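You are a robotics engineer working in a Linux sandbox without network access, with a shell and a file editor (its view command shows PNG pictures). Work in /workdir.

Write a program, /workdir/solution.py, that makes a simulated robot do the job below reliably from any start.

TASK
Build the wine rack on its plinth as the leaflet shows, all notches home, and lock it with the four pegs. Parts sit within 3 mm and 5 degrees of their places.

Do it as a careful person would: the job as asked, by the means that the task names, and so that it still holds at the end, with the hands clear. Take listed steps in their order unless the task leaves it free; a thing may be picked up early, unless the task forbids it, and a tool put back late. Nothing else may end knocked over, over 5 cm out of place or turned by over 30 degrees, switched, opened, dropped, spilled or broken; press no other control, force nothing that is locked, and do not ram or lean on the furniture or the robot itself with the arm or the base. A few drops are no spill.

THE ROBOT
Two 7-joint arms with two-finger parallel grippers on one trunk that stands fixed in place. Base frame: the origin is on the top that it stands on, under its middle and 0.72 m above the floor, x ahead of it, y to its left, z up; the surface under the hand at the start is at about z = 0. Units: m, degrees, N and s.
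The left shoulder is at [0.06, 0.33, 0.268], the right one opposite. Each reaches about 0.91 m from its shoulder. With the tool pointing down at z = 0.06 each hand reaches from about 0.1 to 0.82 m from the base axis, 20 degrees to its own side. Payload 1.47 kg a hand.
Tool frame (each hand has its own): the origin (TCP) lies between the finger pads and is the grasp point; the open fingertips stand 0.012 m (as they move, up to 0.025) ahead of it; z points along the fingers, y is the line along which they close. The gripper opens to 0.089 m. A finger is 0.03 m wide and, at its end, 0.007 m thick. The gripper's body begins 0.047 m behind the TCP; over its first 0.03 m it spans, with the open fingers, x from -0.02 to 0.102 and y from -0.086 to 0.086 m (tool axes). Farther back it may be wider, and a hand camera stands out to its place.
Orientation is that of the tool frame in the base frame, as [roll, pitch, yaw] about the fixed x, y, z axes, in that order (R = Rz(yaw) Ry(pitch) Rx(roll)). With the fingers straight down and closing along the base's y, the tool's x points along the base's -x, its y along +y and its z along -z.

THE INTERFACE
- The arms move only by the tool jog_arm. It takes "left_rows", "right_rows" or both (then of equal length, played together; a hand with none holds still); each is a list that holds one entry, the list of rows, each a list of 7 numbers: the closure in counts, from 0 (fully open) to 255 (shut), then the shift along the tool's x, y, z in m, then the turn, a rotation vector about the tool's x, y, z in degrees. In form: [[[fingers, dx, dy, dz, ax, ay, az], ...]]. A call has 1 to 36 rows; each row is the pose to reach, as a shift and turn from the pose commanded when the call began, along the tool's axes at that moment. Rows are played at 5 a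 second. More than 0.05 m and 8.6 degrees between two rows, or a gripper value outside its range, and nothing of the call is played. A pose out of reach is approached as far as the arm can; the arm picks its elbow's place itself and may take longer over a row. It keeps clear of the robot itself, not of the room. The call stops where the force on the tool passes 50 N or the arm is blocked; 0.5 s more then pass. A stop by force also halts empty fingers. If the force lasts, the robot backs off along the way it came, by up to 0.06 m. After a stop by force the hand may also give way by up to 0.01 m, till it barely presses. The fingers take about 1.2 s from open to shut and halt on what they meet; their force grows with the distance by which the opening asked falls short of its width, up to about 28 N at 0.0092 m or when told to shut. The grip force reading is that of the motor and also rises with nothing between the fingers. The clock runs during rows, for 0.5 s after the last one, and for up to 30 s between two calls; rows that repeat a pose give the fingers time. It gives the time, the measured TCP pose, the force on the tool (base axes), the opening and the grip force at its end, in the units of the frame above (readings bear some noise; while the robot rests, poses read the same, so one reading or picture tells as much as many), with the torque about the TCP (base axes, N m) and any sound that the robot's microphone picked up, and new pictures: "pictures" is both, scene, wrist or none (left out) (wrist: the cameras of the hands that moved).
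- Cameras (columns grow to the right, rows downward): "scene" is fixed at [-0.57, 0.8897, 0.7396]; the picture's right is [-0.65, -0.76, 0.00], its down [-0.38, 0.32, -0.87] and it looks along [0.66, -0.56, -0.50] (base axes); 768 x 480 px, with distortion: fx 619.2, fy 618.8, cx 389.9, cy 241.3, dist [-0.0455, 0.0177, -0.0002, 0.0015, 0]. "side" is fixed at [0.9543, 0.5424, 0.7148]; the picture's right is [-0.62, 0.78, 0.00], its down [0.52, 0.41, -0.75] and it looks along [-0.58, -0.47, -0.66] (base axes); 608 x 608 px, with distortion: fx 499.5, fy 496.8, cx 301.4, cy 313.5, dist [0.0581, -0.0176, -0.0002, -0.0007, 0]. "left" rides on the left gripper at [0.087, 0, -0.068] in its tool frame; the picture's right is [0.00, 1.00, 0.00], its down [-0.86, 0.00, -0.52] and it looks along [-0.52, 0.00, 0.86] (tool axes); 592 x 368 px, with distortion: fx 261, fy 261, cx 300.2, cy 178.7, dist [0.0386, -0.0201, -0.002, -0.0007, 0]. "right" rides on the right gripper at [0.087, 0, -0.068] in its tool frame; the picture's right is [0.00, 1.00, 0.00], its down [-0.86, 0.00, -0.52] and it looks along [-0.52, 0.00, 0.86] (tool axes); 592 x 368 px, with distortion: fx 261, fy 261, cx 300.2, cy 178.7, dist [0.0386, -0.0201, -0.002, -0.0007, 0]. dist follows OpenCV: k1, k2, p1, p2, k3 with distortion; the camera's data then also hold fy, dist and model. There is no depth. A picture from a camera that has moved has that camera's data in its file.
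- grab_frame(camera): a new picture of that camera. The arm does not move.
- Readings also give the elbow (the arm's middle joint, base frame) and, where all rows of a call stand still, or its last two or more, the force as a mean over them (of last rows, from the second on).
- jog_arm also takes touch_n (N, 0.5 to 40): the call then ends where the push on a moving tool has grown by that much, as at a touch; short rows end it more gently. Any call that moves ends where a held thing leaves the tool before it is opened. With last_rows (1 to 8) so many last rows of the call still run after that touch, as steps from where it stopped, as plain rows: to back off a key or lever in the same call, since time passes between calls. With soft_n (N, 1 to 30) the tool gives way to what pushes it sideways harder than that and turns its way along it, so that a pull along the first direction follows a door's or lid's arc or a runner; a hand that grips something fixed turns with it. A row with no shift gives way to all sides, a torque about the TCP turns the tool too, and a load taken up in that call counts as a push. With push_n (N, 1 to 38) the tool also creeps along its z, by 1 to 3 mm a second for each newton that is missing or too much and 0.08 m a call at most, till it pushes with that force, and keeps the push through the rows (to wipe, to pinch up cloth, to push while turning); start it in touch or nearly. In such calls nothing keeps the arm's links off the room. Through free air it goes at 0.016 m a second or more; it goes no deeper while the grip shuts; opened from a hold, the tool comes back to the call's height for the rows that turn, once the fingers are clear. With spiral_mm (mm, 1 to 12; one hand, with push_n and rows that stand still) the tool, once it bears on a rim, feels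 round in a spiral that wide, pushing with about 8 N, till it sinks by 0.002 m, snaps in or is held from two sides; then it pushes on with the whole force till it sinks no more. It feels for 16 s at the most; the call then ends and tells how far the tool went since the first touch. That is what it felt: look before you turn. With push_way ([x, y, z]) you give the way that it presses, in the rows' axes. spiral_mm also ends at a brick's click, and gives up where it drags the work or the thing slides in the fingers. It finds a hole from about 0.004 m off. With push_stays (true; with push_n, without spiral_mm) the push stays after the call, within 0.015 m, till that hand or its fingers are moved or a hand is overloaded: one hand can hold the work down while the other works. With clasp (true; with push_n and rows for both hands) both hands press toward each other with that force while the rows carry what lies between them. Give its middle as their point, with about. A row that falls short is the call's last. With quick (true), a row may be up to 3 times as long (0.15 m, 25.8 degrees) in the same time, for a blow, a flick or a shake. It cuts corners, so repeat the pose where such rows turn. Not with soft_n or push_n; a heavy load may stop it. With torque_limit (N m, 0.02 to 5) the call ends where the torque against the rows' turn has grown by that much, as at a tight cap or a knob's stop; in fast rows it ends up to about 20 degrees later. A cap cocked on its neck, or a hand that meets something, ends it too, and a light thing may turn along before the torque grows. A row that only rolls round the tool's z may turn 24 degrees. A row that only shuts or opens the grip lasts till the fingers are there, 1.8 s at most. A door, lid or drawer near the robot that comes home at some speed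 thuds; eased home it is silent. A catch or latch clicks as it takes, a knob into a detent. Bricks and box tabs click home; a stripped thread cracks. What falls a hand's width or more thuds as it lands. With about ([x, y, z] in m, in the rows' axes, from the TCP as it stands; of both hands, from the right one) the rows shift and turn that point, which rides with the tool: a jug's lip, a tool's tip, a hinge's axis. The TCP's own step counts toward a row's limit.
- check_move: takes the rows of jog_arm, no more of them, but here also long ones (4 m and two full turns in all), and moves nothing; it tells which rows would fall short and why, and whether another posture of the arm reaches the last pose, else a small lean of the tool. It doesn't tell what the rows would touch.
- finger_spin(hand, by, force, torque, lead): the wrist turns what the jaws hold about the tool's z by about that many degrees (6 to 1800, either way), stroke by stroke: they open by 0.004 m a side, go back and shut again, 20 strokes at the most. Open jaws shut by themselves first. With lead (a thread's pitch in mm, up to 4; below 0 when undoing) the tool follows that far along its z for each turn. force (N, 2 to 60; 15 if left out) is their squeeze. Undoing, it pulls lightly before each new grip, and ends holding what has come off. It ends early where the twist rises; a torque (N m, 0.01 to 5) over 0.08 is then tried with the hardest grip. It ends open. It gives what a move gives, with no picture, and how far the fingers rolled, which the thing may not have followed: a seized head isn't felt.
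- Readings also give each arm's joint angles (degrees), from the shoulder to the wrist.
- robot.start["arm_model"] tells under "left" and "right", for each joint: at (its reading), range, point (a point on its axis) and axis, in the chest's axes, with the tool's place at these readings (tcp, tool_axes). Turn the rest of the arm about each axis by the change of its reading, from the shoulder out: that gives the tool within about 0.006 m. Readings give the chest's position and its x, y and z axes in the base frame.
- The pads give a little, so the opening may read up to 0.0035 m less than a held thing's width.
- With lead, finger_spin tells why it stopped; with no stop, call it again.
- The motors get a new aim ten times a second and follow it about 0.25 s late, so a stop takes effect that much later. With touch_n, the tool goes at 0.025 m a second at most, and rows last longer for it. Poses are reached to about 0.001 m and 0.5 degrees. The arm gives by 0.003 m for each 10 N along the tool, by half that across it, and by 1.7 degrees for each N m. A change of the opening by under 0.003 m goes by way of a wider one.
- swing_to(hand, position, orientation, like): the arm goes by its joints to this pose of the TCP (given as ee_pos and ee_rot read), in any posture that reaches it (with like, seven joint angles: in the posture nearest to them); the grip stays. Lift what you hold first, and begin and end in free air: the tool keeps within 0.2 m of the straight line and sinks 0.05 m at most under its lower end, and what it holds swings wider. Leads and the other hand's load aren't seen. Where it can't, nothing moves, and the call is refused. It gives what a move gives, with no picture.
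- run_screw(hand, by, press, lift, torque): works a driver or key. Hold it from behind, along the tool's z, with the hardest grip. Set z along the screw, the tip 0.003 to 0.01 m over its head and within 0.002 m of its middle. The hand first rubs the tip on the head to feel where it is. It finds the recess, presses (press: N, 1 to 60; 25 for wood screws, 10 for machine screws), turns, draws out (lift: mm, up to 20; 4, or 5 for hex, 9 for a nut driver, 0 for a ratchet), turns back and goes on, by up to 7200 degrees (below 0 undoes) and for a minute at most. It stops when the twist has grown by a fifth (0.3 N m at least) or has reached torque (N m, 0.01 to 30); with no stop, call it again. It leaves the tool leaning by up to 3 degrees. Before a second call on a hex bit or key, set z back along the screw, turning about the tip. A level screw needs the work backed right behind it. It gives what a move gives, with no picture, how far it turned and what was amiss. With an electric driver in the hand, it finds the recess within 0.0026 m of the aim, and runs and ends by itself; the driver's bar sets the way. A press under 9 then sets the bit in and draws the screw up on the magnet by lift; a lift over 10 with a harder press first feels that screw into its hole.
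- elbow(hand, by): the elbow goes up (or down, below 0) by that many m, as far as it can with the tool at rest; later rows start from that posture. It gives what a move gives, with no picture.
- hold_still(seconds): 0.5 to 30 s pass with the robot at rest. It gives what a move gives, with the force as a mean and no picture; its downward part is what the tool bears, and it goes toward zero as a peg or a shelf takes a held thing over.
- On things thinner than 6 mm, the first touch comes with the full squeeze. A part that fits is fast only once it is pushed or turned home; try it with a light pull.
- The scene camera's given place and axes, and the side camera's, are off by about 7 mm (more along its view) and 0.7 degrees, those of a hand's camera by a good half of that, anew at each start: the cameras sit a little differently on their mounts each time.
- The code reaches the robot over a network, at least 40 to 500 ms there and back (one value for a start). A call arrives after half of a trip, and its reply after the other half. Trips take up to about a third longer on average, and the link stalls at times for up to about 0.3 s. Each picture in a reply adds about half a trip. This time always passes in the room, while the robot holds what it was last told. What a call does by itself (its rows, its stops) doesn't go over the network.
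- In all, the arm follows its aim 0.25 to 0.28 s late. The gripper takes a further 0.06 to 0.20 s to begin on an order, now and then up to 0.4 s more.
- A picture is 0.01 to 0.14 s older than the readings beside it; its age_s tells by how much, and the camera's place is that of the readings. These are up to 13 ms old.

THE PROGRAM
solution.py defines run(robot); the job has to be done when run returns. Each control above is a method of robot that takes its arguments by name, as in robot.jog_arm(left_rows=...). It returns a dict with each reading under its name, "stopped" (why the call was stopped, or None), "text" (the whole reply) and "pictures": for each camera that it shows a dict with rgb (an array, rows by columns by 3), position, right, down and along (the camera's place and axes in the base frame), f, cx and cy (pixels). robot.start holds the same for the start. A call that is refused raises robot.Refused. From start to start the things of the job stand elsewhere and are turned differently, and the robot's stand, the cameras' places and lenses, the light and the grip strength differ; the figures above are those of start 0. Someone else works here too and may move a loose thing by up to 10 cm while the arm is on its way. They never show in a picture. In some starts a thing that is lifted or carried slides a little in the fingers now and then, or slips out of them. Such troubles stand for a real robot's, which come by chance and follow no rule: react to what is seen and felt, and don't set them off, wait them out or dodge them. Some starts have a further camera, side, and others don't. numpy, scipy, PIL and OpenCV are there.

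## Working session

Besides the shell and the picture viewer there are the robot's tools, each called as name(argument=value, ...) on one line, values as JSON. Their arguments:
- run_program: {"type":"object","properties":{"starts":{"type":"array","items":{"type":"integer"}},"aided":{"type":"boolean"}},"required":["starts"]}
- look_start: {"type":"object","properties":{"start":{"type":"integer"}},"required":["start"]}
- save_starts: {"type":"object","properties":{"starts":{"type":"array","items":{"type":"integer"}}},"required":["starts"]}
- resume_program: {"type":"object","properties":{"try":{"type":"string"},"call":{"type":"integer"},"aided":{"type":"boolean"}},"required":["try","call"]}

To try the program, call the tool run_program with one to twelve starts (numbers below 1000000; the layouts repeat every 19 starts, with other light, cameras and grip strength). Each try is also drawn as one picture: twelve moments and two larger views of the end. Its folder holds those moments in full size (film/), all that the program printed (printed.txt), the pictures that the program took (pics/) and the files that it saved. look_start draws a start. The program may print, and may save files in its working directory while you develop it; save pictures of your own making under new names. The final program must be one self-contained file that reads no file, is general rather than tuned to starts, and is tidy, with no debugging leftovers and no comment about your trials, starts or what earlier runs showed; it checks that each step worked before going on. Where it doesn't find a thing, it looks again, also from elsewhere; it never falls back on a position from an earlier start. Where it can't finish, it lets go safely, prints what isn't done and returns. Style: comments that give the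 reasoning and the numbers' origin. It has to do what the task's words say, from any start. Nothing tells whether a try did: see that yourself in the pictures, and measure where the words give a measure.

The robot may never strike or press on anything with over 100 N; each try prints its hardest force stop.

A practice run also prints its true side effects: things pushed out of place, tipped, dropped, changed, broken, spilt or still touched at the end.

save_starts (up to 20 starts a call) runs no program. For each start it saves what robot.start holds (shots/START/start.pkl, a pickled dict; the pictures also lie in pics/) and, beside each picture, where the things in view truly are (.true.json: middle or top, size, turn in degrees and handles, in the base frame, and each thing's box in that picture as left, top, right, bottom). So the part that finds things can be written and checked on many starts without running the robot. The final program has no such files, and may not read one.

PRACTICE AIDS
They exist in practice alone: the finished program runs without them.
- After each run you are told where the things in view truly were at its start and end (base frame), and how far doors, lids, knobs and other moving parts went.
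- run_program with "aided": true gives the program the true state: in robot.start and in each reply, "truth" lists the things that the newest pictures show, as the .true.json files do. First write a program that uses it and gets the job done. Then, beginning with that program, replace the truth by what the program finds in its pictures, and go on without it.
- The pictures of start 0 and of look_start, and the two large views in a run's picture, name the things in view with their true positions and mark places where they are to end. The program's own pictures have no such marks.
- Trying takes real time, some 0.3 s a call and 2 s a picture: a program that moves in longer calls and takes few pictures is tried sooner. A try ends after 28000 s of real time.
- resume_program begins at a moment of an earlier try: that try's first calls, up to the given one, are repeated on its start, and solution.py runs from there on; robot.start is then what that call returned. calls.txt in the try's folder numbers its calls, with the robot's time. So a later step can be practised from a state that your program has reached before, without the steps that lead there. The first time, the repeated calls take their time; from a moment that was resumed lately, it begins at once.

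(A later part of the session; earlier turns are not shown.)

```bash
cd /workdir && cat src/50_sight.py
```

```text
# ---------------------------------------------------------------- pictures

# Each material as a chain of (log R/G, log G/B, log G), from lit to shaded, less the same three for the table top.
# Taken against the table, they hold for any colour cast and exposure.
COLOURS = {
    "table": [(-0.04, -0.01, 0.4), (0, 0, 0), (0.01, 0.01, -0.45), (0.02, 0.05, -0.9), (0.03, 0.08, -1.4)],
    "yellow": [(-0.09, 0.14, 0.65), (-0.03, 0.22, 0.42), (0.07, 0.26, 0.2), (0.12, 0.30, -0.2), (0.15, 0.37, -0.5),
               (0.20, 0.45, -0.9), (0.26, 0.50, -1.4)],
    "red": [(0.30, 0.06, 0.05), (0.42, 0.16, -0.35), (0.52, 0.26, -0.9), (0.58, 0.34, -1.3), (0.67, 0.25, -1.9),
            (0.72, 0.12, -2.4)],
    "brown": [(0.09, -0.05, -0.55), (0.17, 0.02, -0.85), (0.25, 0.12, -1.2), (0.32, 0.22, -1.6), (0.30, 0.12, -2.3)],
    "grey": [(-0.22, -0.24, -0.3), (-0.20, -0.22, -0.8), (-0.15, -0.17, -1.3), (-0.06, -0.08, -2.0)],
    "white": [(-0.20, -0.22, 0.75), (-0.14, -0.14, 0.45), (-0.12, -0.10, 0.0)],
    "green": [(-0.46, -0.04, 0.1), (-0.50, 0.10, -0.6), (-0.45, 0.10, -1.3), (-0.19, 0.15, -0.9), (-0.19, 0.15, -0.4)],
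}
TONE_LOW, TONE_STEP, TONE_COUNT = np.array([-0.7, -0.45, -2.8]), np.array([0.025, 0.025, 0.15]), (64, 48, 26)


@functools.lru_cache(None)
def colour_tables(table):
    """For each material, how likely each cell of the tone space is to show it, given the table's tone.

    In a bright picture the channels run into white one by one: sharply in some cameras, in a bend in others."""
    spread, to_channels = np.array([0.035, 0.04, 0.22]), np.array([(1, 0, 0), (0, 0, -1), (1, 1, 1)])
    cells = np.indices(TONE_COUNT).reshape(3, -1).T * TONE_STEP + TONE_LOW + table
    level, far = np.minimum(np.exp(table @ to_channels) / 265, 0.97), []
    for chain in COLOURS.values():
        ratios, shown = np.exp(np.vstack([np.linspace(a, b, 12) for a, b in zip(chain, chain[1:])]) @ to_channels), []
        for sharpness in (30, 5):
            light = (ratios * level) ** sharpness / (1 - level ** sharpness)
            shown.append(tones(np.minimum(265 * (light / (1 + light)) ** (1 / sharpness) - 6, 255)))
        far.append(KDTree(np.vstack(shown) / spread).query(cells / spread, distance_upper_bound=10)[0])
    likely = np.exp(-1.5 * np.array(far))
    return dict(zip(COLOURS, (likely / (likely.sum(0) + math.exp(-9))).astype(np.float32)))


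# Brightness and two differences of hue. These count double at an edge, since shadows make none.
OPPOSED = np.array([(1 / 3, 1 / 3, 1 / 3), (0.82, -0.82, 0), (0.47, 0.47, -0.94)], np.float32).T


def tones(rgb):
    r, g, b = np.moveaxis(np.log(rgb.astype(np.float32) + 6), -1, 0)  # 6 counts tame the grain in the dark
    return np.stack([r - g, g - b, g], -1)


def sample(image, pixels):
    """The image's values at pixel positions of any array shape."""
    flat_pixels = pixels.reshape(-1, 2).astype(np.float32)
    padded = np.zeros((-(-len(flat_pixels) // 512) * 512 or 512, 2), np.float32)
    padded[:len(flat_pixels)] = flat_pixels
    values = cv2.remap(image, padded.reshape(-1, 512, 2), None, cv2.INTER_LINEAR)
    return values.reshape(len(padded), -1)[:len(flat_pixels)].reshape(pixels.shape[:-1] + image.shape[2:])


def box_corners(boxes):
    return np.stack([boxes[:, (0, 1, 2), pick] for pick in itertools.product((0, 1), repeat=3)], 1)


class Camera:
    """What is learnt about a hand's camera: its given place on the hand, how far it is off that, the table's tone."""

    def __init__(self):
        self.given, self.error, self.known, self.table = [], np.eye(4), False, None

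    @property
    def mount(self):
        """The tool's reading is noisier than the camera's, so their relation is averaged over all pictures."""
        first = self.given[0]
        return first @ twist(np.mean([untwist(inverse(first) @ t) for t in self.given], 0))

    def learn_table(self, views):
        """The table's tone is the commonest one near that of pale wood under warm light."""
        found = np.vstack([tones(view.smooth[:230:4, ::4] / 256).reshape(-1, 3) for view in views])
        found = found[found[:, 2] > 3.9]
        centre = np.array([0.23, 0.29])
        for window in (0.14, 0.11, 0.08, 0.06, 0.05, 0.04, 0.04):
            near = np.linalg.norm(found[:, :2] - centre, axis=1) < window
            if near.sum() > 50:
                centre = np.median(found[near, :2], axis=0)
                self.table = np.median(found[near], axis=0)
        if self.table is None:
            raise Trouble("no table top in the pictures")


class View:
    """A picture from a hand's camera, with how far it sees past the robot's own parts (`free`, in steps of DEPTH)."""

    DEPTH = 0.004

    def __init__(self, picture, camera, tool, gap, balls):
        self.camera = camera
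        self.given = pose(picture["position"], np.array([picture[k] for k in ("right", "down", "along")]).T)
        camera.given.append(inverse(tool) @ self.given)
        self.tool = self.given @ inverse(camera.mount)
        self.focal = np.array([picture["f"], picture.get("fy", picture["f"])])
        self.centre, self.dist = np.array([picture["cx"], picture["cy"]]), picture.get("dist", [0] * 5)
        self.smooth = cv2.GaussianBlur(picture["rgb"].astype(np.uint16) * 256, (0, 0), 0.7)
        self._cells = None
        self.free = np.full(self.smooth.shape[:2], 255, np.uint8)
        pixels, depth = self.project(balls[:, :3])
        for i in np.argsort(balls[:, 3] - depth):
            if depth[i] > balls[i, 3] and pixels[i, 0] > -1e4:  # toward the picture's edge a ball shows as an ellipse
                stretch = np.linalg.norm(balls[i, :3] - self.eye) / depth[i]
                radius = (balls[i, 3] + 0.004) * self.focal[0] / depth[i] * stretch ** 0.7
                front = np.clip((depth[i] - balls[i, 3] - 0.01) / self.DEPTH, 0, 254)
                cv2.circle(self.free, tuple(int(v) for v in pixels[i]), int(radius), int(front), -1)
        self.blot_boxes(self.free, self.tool, finger_boxes(gap), 0.0015 if camera.known else 0.006)
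        self.free[:2] = self.free[-2:] = self.free[:, :2] = self.free[:, -2:] = 0

    @property
    def clear(self):
        return self.free // 255

    def shows(self, pixels, depth):
        """Whether the robot leaves the sight free at some pixels, up to a depth."""
        column, row = np.moveaxis(pixels + 0.5, -1, 0).astype(np.int32)
        free = self.free.take(np.ravel_multi_index((row, column), self.free.shape, "clip"))
        return free > np.clip(depth / self.DEPTH, 0, 254)

    @property
    def pose(self):
        return self.given @ self.camera.error

    @property
    def eye(self):
        return self.pose[:3, 3]

    def project(self, points, where=None):
        """Pixels and depths of points (in the frame of `where`, if given); behind the camera, far off the picture."""
        local = apply(inverse(self.pose) if where is None else inverse(self.pose) @ where, points)
        depth = local[..., 2]
        x, y = local[..., 0] / np.maximum(depth, 1e-3), local[..., 1] / np.maximum(depth, 1e-3)
        k1, k2, p1, p2, k3 = self.dist
        r2 = np.minimum(x * x + y * y, 2.2)  # the lens model holds no farther than the picture's corners
        bend = 1 + r2 * (k1 + r2 * (k2 + r2 * k3))
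        pixels = np.stack([x * bend + 2 * p1 * x * y + p2 * (r2 + 2 * x * x),
                           y * bend + p1 * (r2 + 2 * y * y) + 2 * p2 * x * y], -1) * self.focal + self.centre
        pixels[depth < 0.01] = -1e5
        return pixels, depth

    def blot_boxes(self, mask, where, boxes, margin, above=-np.inf):
        """Clears the mask where boxes show, or only what of them is above a height."""
        corners = apply(where, box_corners(boxes + (-margin, margin)))
        pixels, depth = self.project(np.maximum(corners[corners[..., 2].max(1) > above], (-np.inf, -np.inf, above)))
        for corners, front in zip(pixels, depth > 0.01):
            if front.sum() > 2:
                cv2.fillConvexPoly(mask, cv2.convexHull(np.clip(corners[front], -5000, 5000).round().astype(np.int32)), 0)

    def mask_without(self, bodies, margin, above=-np.inf):
        mask = self.clear
        for body in bodies:
            self.blot_boxes(mask, body.pose, body.shape.boxes, margin, above)
        return mask

    def colour(self, name, pixels=None):
        """How likely the given pixels, or all, are to show a material."""
        if self._cells is None:
            cells = np.round((tones(self.smooth / 256) - self.camera.table - TONE_LOW) / TONE_STEP).astype(np.int32)
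            self._cells = np.ravel_multi_index(np.moveaxis(cells, -1, 0), TONE_COUNT, mode="clip").astype(np.int32)
        likely = colour_tables(tuple(self.camera.table))[name]
        if pixels is None:
            return likely.take(self._cells)
        column, row = np.moveaxis(pixels + 0.5, -1, 0).astype(np.int32)
        return likely.take(self._cells.take(row * self._cells.shape[1] + column, mode="clip"))

    def lit(self, name):
        """The same, weighted toward the bright top faces, which alone lie at one height in all pictures."""
        top = {"yellow": 0.35, "red": -0.3, "brown": -0.7}.get(name)
        if top is None:
            return self.colour(name)
        green = self.smooth[..., 1].astype(np.float32) / 256 + 6
        return self.colour(name) * np.minimum(green / math.exp(self.camera.table[2] + top), 1.1)


# ---------------------------------------------------------------- fitting shapes to the edges in pictures

def meets(eye, points, boxes):
    """At what share of the way from an eye to each point (n, 3) each box (m, 3, 2) is met, as (m, n); 1 if it isn't.

    Eye and points may also be given once for each box."""
    enter, leave = 0.0, 1.0
    for axis in range(3):
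        start = np.reshape(eye[..., axis], (-1, 1))
        scale = 1 / (points[..., axis] - start + 1e-12)
        a, b = (boxes[:, axis, :1] - start) * scale, (boxes[:, axis, 1:] - start) * scale
        enter, leave = np.maximum(enter, np.minimum(a, b)), np.minimum(leave, np.maximum(a, b))
    return np.where(enter < leave, enter, 1)


def expected(view, bodies, colour):
    """What a view would show of some bodies: how high the surface is at each pixel, and whether it has a colour."""
    size = view.free.shape[::-1]
    pixels = np.indices(np.array(size[::-1]) // 2).reshape(2, -1).T[:, None, ::-1] * 2 + 0.5  # half size will do
    lens = np.vstack([np.c_[np.diag(view.focal), view.centre], Z])
    rays = cv2.undistortPoints(pixels, lens, np.array(view.dist, float))[:, 0]
    ends = apply(view.pose, 2 * np.c_[rays, np.ones(len(rays))])
    share, coloured = np.ones(len(ends)), np.zeros(len(ends))
    for body in bodies:
        line = apply(inverse(body.pose), np.vstack([view.eye, ends]))
        near = np.flatnonzero(meets(line[0], line[1:], body.shape.bounds[None])[0] < share)
        met = meets(line[0], line[1:][near], body.shape.boxes).min(0)
        coloured[near[met < share[near]]] = body.shape.colour == colour
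        share[near] = np.minimum(share[near], met)
    height = view.eye[2] + share * (ends[:, 2] - view.eye[2])
    return [cv2.resize(image.reshape(size[1] // 2, -1).astype(np.float32), size) for image in (height, coloured)]


def in_sight(view, body, points, bodies):
    """Which points on a body the view shows: inside its mask and behind nothing."""
    seen = view.shows(*view.project(points, body.pose))
    if seen.any():
        blockers = [body] + [b for b in bodies if b is not body]
        poses = np.array([b.pose for b in blockers])
        ends = apply(body.pose, points[seen])
        line = np.vstack([view.eye, ends + 0.002 * unit(view.eye - ends)])  # stops short of the body's own skin
        local = (line - poses[:, None, :3, 3]) @ poses[:, :3, :3]
        near = meets(local[:, 0], local[:, 1:], np.array([b.shape.bounds for b in blockers])) < 1
        hidden = np.zeros(len(ends), bool)
        for i in np.flatnonzero(near.any(1)):
            boxes = blockers[i].shape.boxes + np.array([0.0004, -0.0004]) * (i == 0)
            hidden[near[i]] |= meets(local[i, 0], local[i, 1:][near[i]], boxes).min(0) < 1
        seen[seen] = ~hidden
    return seen


class Outline:
    """The edges of one body that one view should show, and what the picture shows across them."""

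    def __init__(self, view, body, bodies, leader=None):
        self.view, self.body, self.leader = view, body, leader or body
        eye = apply(inverse(body.pose), view.eye)
        marks = body.shape.marks_from(eye)
        facing = (unit(eye - marks[:, :3])[:, None] * marks[:, 6:].reshape(-1, 2, 3)).sum(2)
        keep = ~((facing > 0) & (facing < 0.12)).any(1)  # the two edges of a face seen that flat blur into one
        keep[keep] = in_sight(view, body, marks[keep, :3], bodies)
        self.marks, facing = marks[keep], facing[keep]
        self.crease = (facing > 0).all(1)
        normals = self.marks[:, 6:].reshape(-1, 2, 3)
        rise = normals @ body.pose[2, :3]
        # The face that counts is the one in sight, or of two the upper one, which is the brighter.
        first = np.where(self.crease, rise[:, 0] >= rise[:, 1], facing[:, 0] > 0)[:, None]
        face, rest = np.where(first, normals[:, 0], normals[:, 1]), np.where(first, normals[:, 1], normals[:, 0])
        self.off_face = unit(rest - face * (rest * face).sum(1, keepdims=True))
        self.shaded = self.crease & (abs(rise[:, 0] - rise[:, 1]) > 0.6)

    def measure(self, reach):
        """Looks `reach` pixels to both sides of each mark and keeps the three best edges there."""
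        view, where, points = self.view, self.body.pose, self.marks[:, :3]
        triples = np.array([points, points + 1e-4 * self.marks[:, 3:6], points + 1e-4 * self.off_face])
        (pixels, ahead, outside), depth = view.project(triples, where)
        normal = unit((ahead - pixels)[:, ::-1] * (1, -1))
        normal *= np.where(((outside - pixels) * normal).sum(1) < 0, -1, 1)[:, None]
        steps = np.arange(-2 * reach - 4, 2 * reach + 5) / 2
        across = pixels[:, None] + steps[:, None] * normal[:, None]
        rgb = sample(view.smooth, across).astype(np.float32)
        slope = (rgb[:, 4:-2] - rgb[:, 2:-4]) / (rgb[..., 1].mean(1)[:, None, None] + 20 * 256) @ OPPOSED
        strength = np.sqrt(np.einsum("nsc,nsc->ns", slope, slope))
        left, middle, right = strength[:, :-2], strength[:, 1:-1], strength[:, 2:]
        offsets = steps[4:-4] + 0.25 * np.clip((right - left) / np.maximum(2 * middle - left - right, 1e-6), -1, 1)
        own, clear = view.colour(self.body.shape.colour, across), view.shows(across, depth[0, :, None])
        inner, outer = own[:, :-8], own[:, 8:]
        fitting = np.where(self.crease[:, None], np.minimum(inner, outer), inner * (1 - 0.5 * outer))
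        weights = (middle >= left) & (middle > right) & clear[:, :-8] & clear[:, 8:]
        weights = weights * middle ** 2 / (middle ** 2 + 0.06 ** 2) * (0.15 + 0.85 * fitting)
        weights *= np.where(self.shaded[:, None] & (slope[:, 1:-1, 0] > 0), 0.2, 1)
        best = np.argsort(-weights, axis=1)[:, :3]
        self.offsets, self.weights = np.take_along_axis(offsets, best, 1), np.take_along_axis(weights, best, 1)
        # How each mark moves along its normal with a twist of the body that leads it, and with one of the camera.
        relation, points = inverse(view.pose) @ self.leader.pose, apply(inverse(self.leader.pose) @ where, points)
        local = apply(relation, points)
        pull = np.c_[normal, -(normal * local[:, :2]).sum(1) / local[:, 2]] * view.focal[0] / local[:, 2:]
        on_body = pull @ relation[:3, :3]
        self.rows = np.c_[on_body, np.cross(points, on_body), -pull, -np.cross(local, pull)]

    def wanted(self, motion, blur):
        """How far each mark should move after a motion of body and camera, and how sure that is."""
        share = self.weights * np.exp(-0.5 * ((self.offsets - (self.rows @ motion)[:, None]) / blur) ** 2)
        total = share.sum(1)
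        return (share * self.offsets).sum(1) / (total + 1e-9), total / (total + 0.15)


def play(along, across, up, roll, pitch, yaw):
    """How far a pose may be off, in mm and degrees about its own axes, as weights for a fit."""
    return np.diag(1 / np.r_[np.array([along, across, up]) / 1000, np.radians([roll, pitch, yaw])] ** 2)


def about(weights, relation):
    """Weights that were meant in another frame, for a body that has the pose `relation` in that frame."""
    r = relation[:3, :3]
    change = np.block([[r, np.cross(np.eye(3), relation[:3, 3]) @ r], [0 * r, r]])
    return change.T @ weights @ change


# The share of a body's marks that found an edge, their number, and the share among those that fix its least sure axis.
Match = collections.namedtuple("Match", "share count weakest")


def fit(priors, views, bodies, reach=6, cameras=False, alone=False):
    """Moves bodies, and with `cameras` the cameras' mounts too, till their edges lie on those in the views.

    `priors` gives each body a pose that it is drawn to and the weights of that pull. Marks take all edges within
    reach into account at first and then ever fewer. The edges of what is built on a body count as its own, unless
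    it is fitted `alone`. Returns a Match for each body."""
    free = list(priors) + list({view.camera: None for view in views})
    pulls = list(priors.values()) + [(np.eye(4), play(4, 4, 4, 0.4, 0.4, 0.4))] * (len(free) - len(priors))
    size = 6 * len(free) if cameras else 6 * len(priors)
    members = [(b, b) for b in priors] + [(b, b.base) for b in bodies if b.base in priors and not alone]
    weights, outlines = block_diag(*[w for _, w in pulls]), []
    for stage, near in enumerate((reach, max(3, reach // 2), 3)):
        if stage < 2:
            outlines = [o for o in (Outline(v, b, bodies, leader) for b, leader in members for v in views) if len(o.marks) > 3]
        slots = [np.r_[np.arange(6) + 6 * free.index(o.leader), np.arange(6) + 6 * free.index(o.view.camera)] for o in outlines]
        for outline in outlines:
            outline.measure(near)
        now = [thing.pose if thing in priors else thing.error for thing in free]
        off = np.concatenate([untwist(inverse(t) @ home) for t, (home, _) in zip(now, pulls)])
        motion = np.zeros(6 * len(free))
        for blur in np.geomspace(0.6 * near if stage < 2 else 1.0, 0.8 if stage < 2 else 0.6, 7 if stage < 2 else 3):
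            normal, target = weights.copy(), weights @ off
            for outline, slot in zip(outlines, slots):
                wanted, sure = outline.wanted(motion[slot], blur)
                weighted = outline.rows.T * sure / (1 + blur ** 2)
                normal[np.ix_(slot, slot)] += weighted @ outline.rows
                target[slot] += weighted @ wanted
            motion[:size] = np.linalg.solve(normal[:size, :size], target[:size])
        for thing, step in zip(free, motion.reshape(-1, 6)):
            if thing in priors:
                thing.pose = thing.pose @ twist(step)
            else:
                thing.error = thing.error @ twist(step)
    found = {body: [np.zeros((0, 4))] for body in priors}
    for outline, slot in zip(outlines, slots):
        found[outline.leader].append(np.c_[outline.wanted(motion[slot], 0.7)[1], unit(outline.rows[:, :3]) ** 2])
    found = {body: np.vstack(marks) for body, marks in found.items()}
    return {body: Match(m[:, 0].sum() / max(len(m), 1), len(m), ((m[:, 0] @ m[:, 1:] + 0.5) / (m[:, 1:].sum(0) + 1)).min())
            for body, m in found.items()}
```

```bash
cd /workdir && cat src/55_find.py
```

```text
# ---------------------------------------------------------------- finding things from scratch

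class Map:
    """Level slices through a box of the room, on which the pictures are laid and averaged.

    What really lies at a slice's height falls on the same place in all pictures; all else is smeared."""

    def __init__(self, frame, half, cell):
        self.cell, self.shape = cell, tuple(8 * math.ceil(h / cell / 4) for h in half[::-1])
        self.frame = frame @ shift(*((1 - np.array(self.shape[::-1])) * cell / 2))
        rows, columns = np.indices(np.array(self.shape) // 8 + 2) * 8 - 4.5
        self.coarse = np.stack([columns * cell, rows * cell, 0 * rows], -1)

    def slice(self, views, images, masks, z, unseen=0.3, doubt=0.3):
        """The mean of the images at a height. The value for what is `unseen` counts as much as `doubt` pictures."""
        total, count = np.full(self.shape, doubt * unseen, np.float32), np.full(self.shape, doubt, np.float32)
        for view, image, mask in zip(views, images, masks):
            pixels = view.project(self.coarse + z * Z, self.frame)[0].astype(np.float32)
            pixels = np.ascontiguousarray(cv2.resize(pixels, None, fx=8, fy=8)[8:-8, 8:-8])
            seen = cv2.remap(mask, pixels, None, cv2.INTER_NEAREST)
            total += seen * cv2.remap(image, pixels, None, cv2.INTER_LINEAR)
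            count += seen
        return total / count

    def place(self, row, column, yaw=0.0):
        return self.frame @ flat(column * self.cell, row * self.cell, 0, yaw)


def rim_probes(shape, cell):
    """Pairs of points just inside and outside a thing's rim as seen from above, at the height of its top there."""
    if shape is LEAFLET:  # its rim is that of the slanted board
        rim = [(s * 0.2115, h, s, 0) for s in (-1, 1) for h in np.linspace(0.02, 0.285, 10)]
        rim += [(x, 0.1525 + s * 0.1525, 0, s) for s in (-1, 1) for x in np.linspace(-0.19, 0.19, 12)]
        points, outward = np.moveaxis(np.reshape(rim, (-1, 2, 2)) @ np.array([X, LEAFLET_UP]), 1, 0)
        return points - 0.012 * outward, points + 0.018 * outward
    lows, highs, low, high = shape.boxes[..., 0], shape.boxes[..., 1], shape.low[:2], shape.high[:2]
    inner, outer = [], []
    for axis, side in itertools.product((0, 1), (-1, 1)):
        length = (high - low)[1 - axis]
        for along in np.linspace(-1, 1, round(math.sqrt(length / 0.0004))) * (length / 2 - 1.6 * cell):
            point, out = (low + high) / 2, side * np.eye(2)[axis]
            point[1 - axis] += along
            point += out * ((high - low) / 2 - 1.6 * cell)
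            under = ((lows[:, :2] <= point) & (point <= highs[:, :2])).all(1)
            if under.any():
                inner.append((*point, highs[under, 2].max()))
                outer.append((*(point + out * 3.8 * cell), highs[under, 2].max()))
    return np.array(inner), np.array(outer)


def upright_candidates(shape, views, bench, known, count):
    """The likeliest poses of an upright thing on the bench, best first, with their scores (1 would be perfect)."""
    cell = {LEAFLET: 0.006, PLINTH: 0.005, **{holder: 0.004 for holder in HOLDERS}}.get(shape, 0.0025)
    inner, outer = rim_probes(shape, cell)
    middle = shape.middle * (1, 1, 0)
    probes = np.vstack([inner, outer]) - middle
    span = np.linalg.norm(probes[:, :2], axis=1).max()
    area = Map(bench, BENCH_HALF + span + 2 * cell, cell)
    raised = 0.003 * (shape in LAYERS)  # a part stands on the table or 6 mm higher, in a holder
    heights, level = np.unique(np.round((probes[:, 2] + raised) / (3 * cell)) * 3 * cell, return_inverse=True)
    images, masks = [v.lit(shape.colour) for v in views], [v.mask_without(known, 0.001) for v in views]
    volume = np.array([area.slice(views, images, masks, z) for z in heights])
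    likely = volume[np.unique(level[:len(inner)])].max(0) > (0.25 if shape in HOLDERS else 0.35)
    border = math.ceil(span / cell) + 1
    rows, columns = np.array(np.nonzero(likely[border:-border, border:-border])) + border
    starts, values = rows * area.shape[1] + columns, volume.ravel()
    best, best_yaw = np.zeros(len(rows)), np.zeros(len(rows))
    for yaw in np.arange(0, 360 if shape is LEAFLET else 180, math.degrees(2.4 * cell / span)):
        steps = np.round(apply(turn(Z, yaw), probes)[:, :2] / cell).astype(int)
        steps = (level * area.shape[0] + steps[:, 1]) * area.shape[1] + steps[:, 0]
        hopeful = np.flatnonzero(values.take(starts[:, None] + steps[:len(inner):6]).mean(1) > 0.3)
        found = values.take(starts[hopeful, None] + steps)
        score = found[:, :len(inner)].mean(1) - found[:, len(inner):].mean(1)
        better = hopeful[score > best[hopeful]]
        best[better], best_yaw[better] = score[score > best[hopeful]], yaw
    out = []
    while len(out) < count and len(best) and best.max() > 0.15:
        i = best.argmax()
        where = area.place(rows[i], columns[i], best_yaw[i])
        out.append((shift(z=raised) @ where @ shift(*-middle), best[i]))
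        local = apply(turn(Z, -best_yaw[i]), np.c_[columns - columns[i], rows - rows[i], 0 * rows] * cell)
        best[(abs(local[:, :2]) < abs(probes[:, :2]).max(0)).all(1)] = 0
    return out


def tumbled_candidates(shape, views, bench, known, random):
    """The likeliest poses of a part that may stand, lean or lie anyhow, best first, with their scores.

    A point in space speaks for the part where the pictures show its colour and no known thing explains that, and
    against it where one shows another colour. Random poses are then jogged toward the points that speak for it."""
    area = Map(bench, BENCH_HALF, 0.004)
    images, floors = [], []
    for view in views:
        floor, explained = expected(view, known, shape.colour)
        likely, fresh = view.colour(shape.colour), 1 - cv2.dilate(explained, np.ones((5, 5)))
        images.append(fresh * np.minimum(2 * likely, 1) - 2 * np.maximum(1 - 4 * likely, 0))
        floors.append(np.where(view.clear, floor, np.inf))
    top = 0.13 + max([PLINTH_TOP] + [b.pose[2, 3] + b.shape.high[2] for b in known if b.base])
    # One picture alone says little: the colour that it shows may be anywhere along the ray, even on the floor.
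    volume = np.array([area.slice(views, images, [np.uint8(floor < z) for floor in floors], z, -0.2, 1.5)
                       for z in np.arange(0, top, area.cell)])
    volume = np.pad(volume, 1, constant_values=-4)
    for body in known:  # nothing can be inside another thing
        relation = inverse(body.pose) @ area.frame @ shift(*[-area.cell] * 3)
        ends = apply(inverse(relation), box_corners(body.shape.bounds[None])[0])[:, ::-1] / area.cell
        block = tuple(map(slice, *np.clip([ends.min(0), ends.max(0) + 1], 0, volume.shape).astype(int)))
        if body.shape in KIT and body.shape is not LEAFLET:
            volume[block][body.shape.distance(apply(relation, np.mgrid[block].T[..., ::-1] * area.cell)).T < 0] = -4
    hot = np.argwhere(volume > 0.3)[:, ::-1] * area.cell
    if len(hot) < 100:
        return []
    probes = random.uniform(shape.low, shape.high, (600, 3))
    probes = probes[shape.distance(probes) < 0][:250] - shape.middle

    def score(centres, turns):
        cells = (centres[:, None] + probes @ turns.transpose(0, 2, 1)) / area.cell + 0.5
        return volume.take(np.ravel_multi_index(cells.astype(int).T[::-1], volume.shape, "clip")).mean(0)

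    a, b = hot[random.integers(len(hot), size=(2, 40000))]
    pairs = np.flatnonzero(abs(np.linalg.norm(b - a, axis=1) / shape.high[0] - 1.2) < 0.8)[:6000]
    along = unit(b - a)[pairs]
    across = unit(np.cross(along, random.normal(size=along.shape)))
    centres, turns = (a + b)[pairs] / 2, np.stack([along, across, np.cross(along, across)], -1)
    scores = score(centres, turns)
    for number in range(90):  # ever fewer poses take ever smaller steps, in the ways that the shape leaves unsure
        keep = np.argsort(-scores)[:max(300, int(2000 * 0.94 ** number))]
        centres, turns, scores = centres[keep], turns[keep], scores[keep]
        steps = random.normal(size=(len(keep), 6)) * (random.random((len(keep), 6)) < 0.4) * 0.98 ** number
        steps *= np.r_[0.02, 0.005, 0.008, 0.012 / shape.high[2], 0.02 / shape.high[0], 0.008 / shape.high[0]]
        trial = centres + np.einsum("nij,nj->ni", turns, steps[:, :3]), turns @ Rotation.from_rotvec(steps[:, 3:]).as_matrix()
        found = score(*trial)
        better = found > scores
        centres[better], turns[better], scores[better] = trial[0][better], trial[1][better], found[better]
    out, taken = [], np.empty((0, len(probes), 3))
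    for i in np.argsort(-scores):
        where = area.frame @ pose(centres[i] - area.cell, turns[i])
        if len(out) < 40 and (np.linalg.norm(taken - apply(where, probes), axis=2).mean(1) > 0.005).all():
            taken = np.vstack([taken, apply_all([where, where @ turn(Z, 180)], probes)])  # both ends are alike
            out.append((where @ shift(*-shape.middle), scores[i]))
    return out


def find_bench(views):
    """The rectangle that holds the most table top and the least green or floor, turned so that green lies where
    the partition and the wall are."""
    area = Map(shift(0.45, 0, 0), (1.4, 1.4), 0.01)
    masks = [v.clear for v in views]
    green = area.slice(views, [v.colour("green") for v in views], masks, 0, 0)
    top = area.slice(views, [sum(v.colour(c) for c in ("table", "yellow", "red")) for v in views], masks, 0, 0)
    size, best = area.shape[0], (0, None)
    for yaw in range(0, 180, 2):
        turned = cv2.getRotationMatrix2D(((size - 1) / 2,) * 2, yaw, 1)
        sums = cv2.blur(cv2.warpAffine(top - 3 * green, turned, (size, size)), (131, 79))  # half the floor is pale
        _, score, _, at = cv2.minMaxLoc(sums)
        if score > best[0]:
            column, row = cv2.invertAffineTransform(turned) @ (*at, 1)
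            best = score, area.place(row, column, yaw)
    if best[0] < 0.25:
        return None
    beyond = np.array([(x, 0.44, 0) for x in np.linspace(-0.6, 0.6, 25)] + [(0.72, y, 0) for y in np.linspace(-0.35, 0.35, 15)])
    return max((best[1], best[1] @ turn(Z, 180)),
               key=lambda t: sample(green, apply(inverse(area.frame) @ t, beyond)[:, :2] / area.cell).mean())


def peg_candidates(views, bench, known):
    """Pegs may lie, lean or stand on either end, so a head is sought first, as a yellow ball, and then the shaft's way from it."""
    area = Map(bench, BENCH_HALF + 0.02, 0.0025)
    images, heights = [v.colour("yellow") for v in views], np.arange(0.009, 0.056, 0.007)
    # A yellow thing, or the leaflet's drawing of one, misleads from any height; others hide only what is lower.
    alike = [b for b in known if b.shape.colour == "yellow" or b.shape is LEAFLET]
    masks = [v.mask_without(alike, 0.002) & [v.mask_without(known, 0, z + 0.002) for z in heights] for v in views]
    radius = np.hypot(*np.mgrid[-7:8, -7:8]) * area.cell
    disc, ring = radius < 0.0075, (radius > 0.0125) & (radius < 0.0175)
    kernel = (disc / disc.sum() - ring / ring.sum()).astype(np.float32)
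    heads = np.array([cv2.filter2D(area.slice(views, images, level, z, 0.1), -1, kernel)
                      for z, level in zip(heights, zip(*masks))])
    score = heads.max(0)
    peaks = np.argwhere((score > 0.25) & (score == cv2.dilate(score, np.ones((9, 9)))))
    ways = np.array([(math.cos(a) * math.cos(b), math.sin(a) * math.cos(b), math.sin(b))
                     for b in np.radians(np.arange(-88, 89, 8)) for a in np.arange(0, 6.28, 0.12 / math.cos(b))])
    out = []
    for row, column in sorted(peaks, key=lambda at: -score[tuple(at)])[:16]:
        head = apply(area.place(row, column), heights[heads[:, row, column].argmax()] * Z)
        if any(body.distance(head[None])[0] < 0.002 for body in known):
            continue
        shafts = head + ways[:, None] * np.linspace(0.014, 0.042, 8)[:, None]
        total, count, level = 0.0, 0.6, abs(shafts[..., 2:] - heights).argmin(-1)
        for view, image, mask in zip(views, images, masks):
            pixels, (middle, depth) = view.project(shafts)[0], view.project(head[None])
            seen = mask.take(np.ravel_multi_index((level, *np.moveaxis(pixels + 0.5, -1, 0)[::-1].astype(int)), mask.shape, "clip"))
            seen = seen * (np.linalg.norm(pixels - middle, axis=-1) > 0.011 * view.focal[0] / depth)
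            total, count = total + seen * sample(image, pixels), count + seen
        merit = (total / count).mean(1) - 20 * np.maximum(-0.002 - shafts[:, -1, 2], 0)  # no tip under the table
        for body in known:
            if body.distance(head[None])[0] < 0.045:
                inside = body.distance(shafts).min(1) < -0.003
                standing = (ways[:, 2] < -0.99) * (body.shape is BLOCK)  # in a hole of the block, with its shaft unseen
                merit = np.where(inside, 0.6 * standing, merit)
        way = ways[merit.argmax()]
        across = unit(np.cross(Z, way))
        where = pose(head + 0.0065 * way, np.c_[across, np.cross(-way, across), -way])
        out.append((where, min(merit.max(), score[row, column])))
    return sorted(out, key=lambda item: -item[1])
```

```bash
cd /workdir && cat src/60_watch.py
```

```text
# ---------------------------------------------------------------- looking about

FLAT = play(15, 15, 0.2, 0.1, 0.1, 5)  # a thing that lies flat on the table
PROPPED = play(10, 10, 3, 1.5, 2.5, 4)  # a part, which may rest on a holder with one end
ROLLED = play(5, 5, 5, 15, 15, 1)  # a peg
ANYHOW = play(8, 8, 8, 8, 4, 4)  # a part that has fallen
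SEATED = play(0.4, 0.4, 0.3, 0.4, 0.1, 0.2)  # a part in the rack, as far as the play in the notches allows
KIT = {LEAFLET: 1, PLINTH: 1, PANEL: 4, RAIL: 6, RUNNER: 2, BAR: 2, BLOCK: 1, **dict.fromkeys(HOLDERS, 1), PEG: 4}


def freedom(shape):
    return ROLLED if shape is PEG else PROPPED if shape in LAYERS else FLAT


def resting(body):
    """Weights for seeing once more a thing whose height and lean are known."""
    return about(play(10, 10, 0.5, 0.5, 0.5, 5), pose(rotation=body.pose[:3, :3]))


def beyond_doubt(match):
    """Whether a fit shows a thing that might as well be elsewhere. Wrong poses get a share of up to 0.5."""
    return match.share > 0.55 and match.weakest > 0.4 and match.count >= 80


class Watcher(Mover):
    """Takes pictures with the hands' cameras and keeps the list of bodies true to them."""

    def __init__(self, robot):
        super().__init__(robot)
        self.cameras = {h: Camera() for h in HANDS}
        self.views = []  # those taken since a thing was last moved
        self.bench = None
        self.rounds = 0  # of pictures over the whole bench

    def all(self, shape):
        return [body for body in self.bodies if body.shape is shape]

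    @property
    def plinth(self):
        return next(body for body in self.bodies + self.lost if body.shape is PLINTH)

    @contextlib.contextmanager
    def keeping_off(self, where, boxes):
        """Adds a body that no picture shows, to keep the arms off places where unknown things may be."""
        unseen = Body(Shape("unseen", None, [], boxes), where)
        self.bodies.append(unseen)
        try:
            yield unseen
        finally:
            self.bodies.remove(unseen)

    def look(self, hand):
        picture = self.robot.grab_frame(camera=hand)["pictures"][hand]
        behind_wrist = (self.arm_balls[hand][1] < 4).sum()
        centres, radii, _ = self.balls(other(hand), self.joints(other(hand)))
        balls = np.vstack([self.trunk, np.c_[centres[0], radii], self.balls_now(hand)[:behind_wrist]])
        view = View(picture, self.cameras[hand], self.tool(hand), self.gap(hand), balls)
        self.views.append(view)
        for holder, load in self.held.items():
            if load:
                load[0].pose = (view.tool if holder == hand else self.tool(holder)) @ load[1]
        return view

    def visible(self):
        return [body for body in self.bodies if body.shape.colour]

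    def best_fit(self, body, starts, views, weights, reach, alone=False):
        """Fits a body from several poses, till one fit is plainly right, and leaves it at the best."""
        best = None
        for start in starts:
            body.pose = start
            match = fit({body: (start, weights)}, views, self.visible(), reach, alone=alone)[body]
            merit = match.share + 0.3 * match.weakest - 8 / (match.count + 1)  # a few marks find edges anywhere
            if best is None or merit > best[0]:
                best = merit, match, body.pose
            if match.share > 0.66 and match.weakest > 0.55 and match.count > 50:
                break
        _, match, body.pose = best
        return match

    def measure(self, body, views, weights, reach=6, guesses=()):
        """Fits a body to fresh views, from where it should be and from any other guesses at its pose.

        Returns whether they show it near one of these, or None if too little of it is in sight to tell."""
        before = body.pose
        match = self.best_fit(body, [before, *guesses], views, weights, reach)
        self.note("  measure", body.shape.name, *match, inverse(before) @ body.pose)
        seen = None if match.count < 15 else bool(match.share > 0.42 and match.weakest > 0.25)  # good: 0.6 and 0.45
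        if not seen:
            body.pose = before
        return seen

    def viewpoints(self, hand, points, sights, skip):
        """Postures with a free sight on some points, whose middle then lies 10 degrees over the picture's, clear of
        the fingers. A sight is the heading and the tilt of the view, a turn of the picture, and a distance."""
        mount, middle = self.cameras[hand].mount, np.mean(points, 0)
        lean = math.degrees(math.asin(-mount[0, 2])) - 10
        for heading, tilt, roll, distance in sights:
            slant = turn(Z, heading) @ turn(Y, -tilt) @ turn(Z, roll)
            tool = slant @ DOWN @ turn(Y, lean)
            eye = middle + distance * slant[:3, 2]
            tool[:3, 3] = eye - tool[:3, :3] @ mount[:3, 3]
            q = self.arms[hand].posture(tool)
            if q is None or abs(q[4]) > 100 or self.clearance(hand, q, load=self.held[hand])[0] < 0.025:
                continue
            lines = np.linspace(eye, points, 16)[:-2].reshape(-1, 3)
            gaps = [body.distance(lines).min() for body in self.bodies if body.shape.colour and body not in skip]
            if min(*gaps, between_balls(lines[None], np.zeros(len(lines)), self.trunk)[0]) > 0.008:
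                yield q, eye

    def look_at(self, point, distance, roll=0, tilts=(0, 20, 35, 50), hands=None, skip=(), headings=None):
        """A view of a point from about that far, by the nearer hand if it can; None if there is no way."""
        for hand in hands or sorted(HANDS, key=lambda h: np.linalg.norm(point - self.arms[h].shoulder)):
            outward = math.degrees(math.atan2(*(point - self.arms[hand].shoulder)[1::-1]))
            bearings = np.subtract(headings, outward) if headings else (0, 50, -50, 100, -100)
            sights = [(outward + bearing, tilt, roll + more - bearing, distance) for tilt in tilts
                      for bearing in (bearings if tilt else (0,)) for more in (0, 40, -40, 80, -80, 180)]
            for q, eye in itertools.islice(self.viewpoints(hand, point[None], sights, skip), 3):
                with contextlib.suppress(Blocked):
                    self.go(hand, q, sight=np.c_[np.linspace(eye, point, 5)[:4], np.linspace(0.05, 0.4 * distance, 4)])
                    return self.look(hand)
        return None

    def lookouts(self, hand, points, normal, postures):
        """Postures from which the other hand can watch some points along a normal while this one goes through some
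        postures. A hand's own camera looks along what it holds and can't tell a slide from a tilt; from the side,
        both show."""
        watcher, heading = other(hand), math.degrees(math.atan2(normal[1], normal[0]))
        centres, radii, on_arm = self.balls(hand, postures, load=self.held[hand])
        swept = np.c_[centres.reshape(-1, 3), np.tile(radii, len(centres))]
        arm = np.c_[centres[0], radii][:on_arm]
        options = itertools.product((0, 22, -22, 40, -40, 55, -55), (62, 50, 74, 38), (0, 90, -90, 180), (0.27, 0.35, 0.46, 0.6))
        options = sorted(options, key=lambda o: (o[0] / 35) ** 2 + ((o[1] - 62) / 22) ** 2 + abs(o[2]) / 400 + o[3] / 0.1)
        sights = [(heading + side + o[0], *o[1:]) for o in options for side in (0, 180)]
        for q, eye in self.viewpoints(watcher, points, sights, [self.held[hand][0]] + [b for b in self.bodies if b.base]):
            lines = np.linspace(eye, points, 12).reshape(1, -1, 3)
            if between_balls(*self.balls(watcher, q)[:2], swept)[0] > 0.04:
                if between_balls(lines, np.zeros(lines.shape[1]), arm)[0] > 0.01:
                    yield q

    # ---- the first survey

    def find_room(self):
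        """Finds the bench, and with it the wall. Till then the hands only rise, draw in and turn where they are."""
        for hand in HANDS:
            self.slide(hand, max(0.32 - self.tool(hand)[2, 3], 0.005) * Z, gap=OPEN, pace=0.04)  # the leaflet is 0.265 m tall
            out = (self.tool(hand)[:3, 3] - self.arms[hand].shoulder) * (1, 1, 0)
            inward = -unit(out) * max(np.linalg.norm(out) - 0.48, 0)  # farther out, not every turn can be reached
            self.slide(hand, inward + (0.42 - self.tool(hand)[2, 3]) * Z, pace=0.04)
            self.look(hand)
        for lean in (0, -25):  # the second round looks farther out
            for hand in HANDS:
                centre, arm = self.tool(hand)[:3, 3], self.arms[hand]
                postures = [arm.posture(flat(*centre, yaw) @ DOWN @ turn(Y, lean), self.joints(hand)) for yaw in (180, 90, -90, 0)]
                postures = sorted((q for q in postures if q is not None), key=lambda q: q[6] * -np.sign(self.joints(hand)[6]))
                for q in postures:
                    if self.clearance(hand, self.steps(self.joints(hand), q), idle=True).min() > 0.01:
                        self._swing(hand, self.joints(hand), q)
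                        self.look(hand)
            for camera in self.cameras.values():
                camera.learn_table([view for view in self.views if view.camera is camera])
            where = find_bench(self.views)
            if where is not None:
                self.bench = Body(BENCH, where)
                fit({self.bench: (where, FLAT)}, self.views, [], 12)
                self.bodies.append(self.bench)
                return
        raise Trouble("the bench was not found")

    def scan(self):
        """Pictures of the whole bench from about 0.42 m; each round takes them from other places and sides."""
        number, self.rounds = self.rounds, self.rounds + 1
        step = 0.09 * sind(125 * number)
        spots = [apply(self.bench.pose, (x + step, y * (-1) ** i + step / 2, 0))
                 for i, x in enumerate((-0.46, -0.16, 0.14, 0.44)) for y in (-0.19, 0.13)]
        for i, spot in enumerate(spots):
            self.look_at(spot, 0.44, (60, -60, 150)[(i + number) % (3 if number else 2)])

    def missing(self, shape):
        return KIT[shape] - len(self.all(shape))

    def adopt(self, shape):
        """Adds the missing things of a kind that the latest views show. Returns places where more of them may be."""
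        known = [b for b in self.lying_about() if shape is PEG or b.shape not in HOLDERS]
        if shape is PEG:
            found = peg_candidates(self.views, self.bench.pose, known)
        else:
            found = upright_candidates(shape, self.views, self.bench.pose, known, KIT[shape] + 2)
        if shape is HOLDERS[2] and self.all(PANEL):  # the panels hide most of their holder, so it is sought under them
            middle = np.mean([panel.middle for panel in self.all(PANEL)], 0)
            found.append((flat(*middle[:2], 0, yaw_of(self.all(PANEL)[0].pose) + 90), 0.3))
        # Real things score 0.45 or more and 0.6 of their marks find an edge; holders are dark and mostly covered.
        least_score, least_share = (0.2, 0.35) if shape in HOLDERS + (LEAFLET,) else (0.35, 0.58 if shape is PEG else 0.45)
        leads = []
        for where, score in sorted(found, key=lambda c: -c[1]):
            body = Body(shape, where)
            if not self.missing(shape) or score < 0.2 or self.overlaps(body):
                continue
            if score >= least_score:
                first = shape is PLINTH and not any(camera.known for camera in self.cameras.values())
                reach = 5 if shape in LAYERS else 9
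                share, count, _ = fit({body: (where, freedom(shape))}, self.views, known + [self.bench], reach, first)[body]
                self.note("found", body, score, share, count)
                if share > least_share and count >= 30 and not self.overlaps(body):
                    lost = [b for b in self.lost if b.shape is shape]
                    if lost:  # it stays the same body, with what is known of it
                        nearest = min(lost, key=lambda b: np.linalg.norm(b.middle - body.middle))
                        nearest.pose, body = body.pose, nearest
                        self.lost.remove(body)
                    self.bodies.append(body)
                    continue
            leads.append(body.middle)
        return leads

    def note(self, *what):
        pass

    def overlaps(self, body):
        """Whether the core of a body lies inside one that it could be mistaken for."""
        core = apply(body.pose, body.shape.balls[:, :3] if body.shape in LAYERS + (PEG,) else body.shape.boxes.mean(2))
        return any(b.distance(core).min() < (0 if b.shape is PEG else -0.002) for b in self.lying_about()
                   if b is not body and (b.shape.colour == "grey") == (body.shape.colour == "grey"))

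    def lying_about(self):
        """The things on the bench that are in neither hand."""
        held = [load[0] for load in self.held.values() if load]
        return [b for b in self.bodies if b.shape in KIT and b not in held and b.base not in self.lost]

    def settle(self, views):
        """Fits all things and both cameras' mounts together."""
        seen = self.visible()
        priors = {b: (flat(*b.pose[:2, 3], 0, yaw_of(b.pose)) if freedom(b.shape) is FLAT else b.pose, freedom(b.shape)) for b in seen}
        return fit(priors, views, seen, 5, cameras=True)

    def survey(self):
        """Finds every thing of the job. Till then the arms keep above the tallest there could be."""
        with self.keeping_off(np.eye(4), [(0.215, 2, -2, 2, -1, 0.275), (-2, 2, -2, 2, -1, 0.12)]):
            self.find_room()
            while self.rounds < 3 and any(self.missing(shape) for shape in KIT if shape.colour != "grey"):
                self.scan()
                for shape in filter(self.missing, KIT):
                    self.adopt(shape)
                    if shape in (PLINTH, BLOCK) and self.all(PLINTH):
                        self.settle(self.views)
        if self.missing(LEAFLET) or self.missing(PLINTH):
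            raise Trouble("the plinth or the leaflet was not found")
        # The mounts' turn and shift can only be told apart with near pictures too, taken from opposite sides.
        for hand in HANDS:
            ends = [apply(self.plinth.pose, (s * 0.12, 0, PLINTH_TOP)) for s in (-1, 1)]
            end = min(ends, key=lambda point: np.linalg.norm(point - self.arms[hand].shoulder))
            for roll, tilts in ((80, (0, 20, 35, 50)), (-100, (0, 20, 35, 50)), (180, (35, 50))):
                self.look_at(end, 0.21, roll, tilts, [hand])
        self.settle(self.views)
        for camera in self.cameras.values():
            camera.known = True
        self.lost = [Body(shape, self.plinth.pose) for shape in PARTS for _ in range(self.missing(shape))]
```

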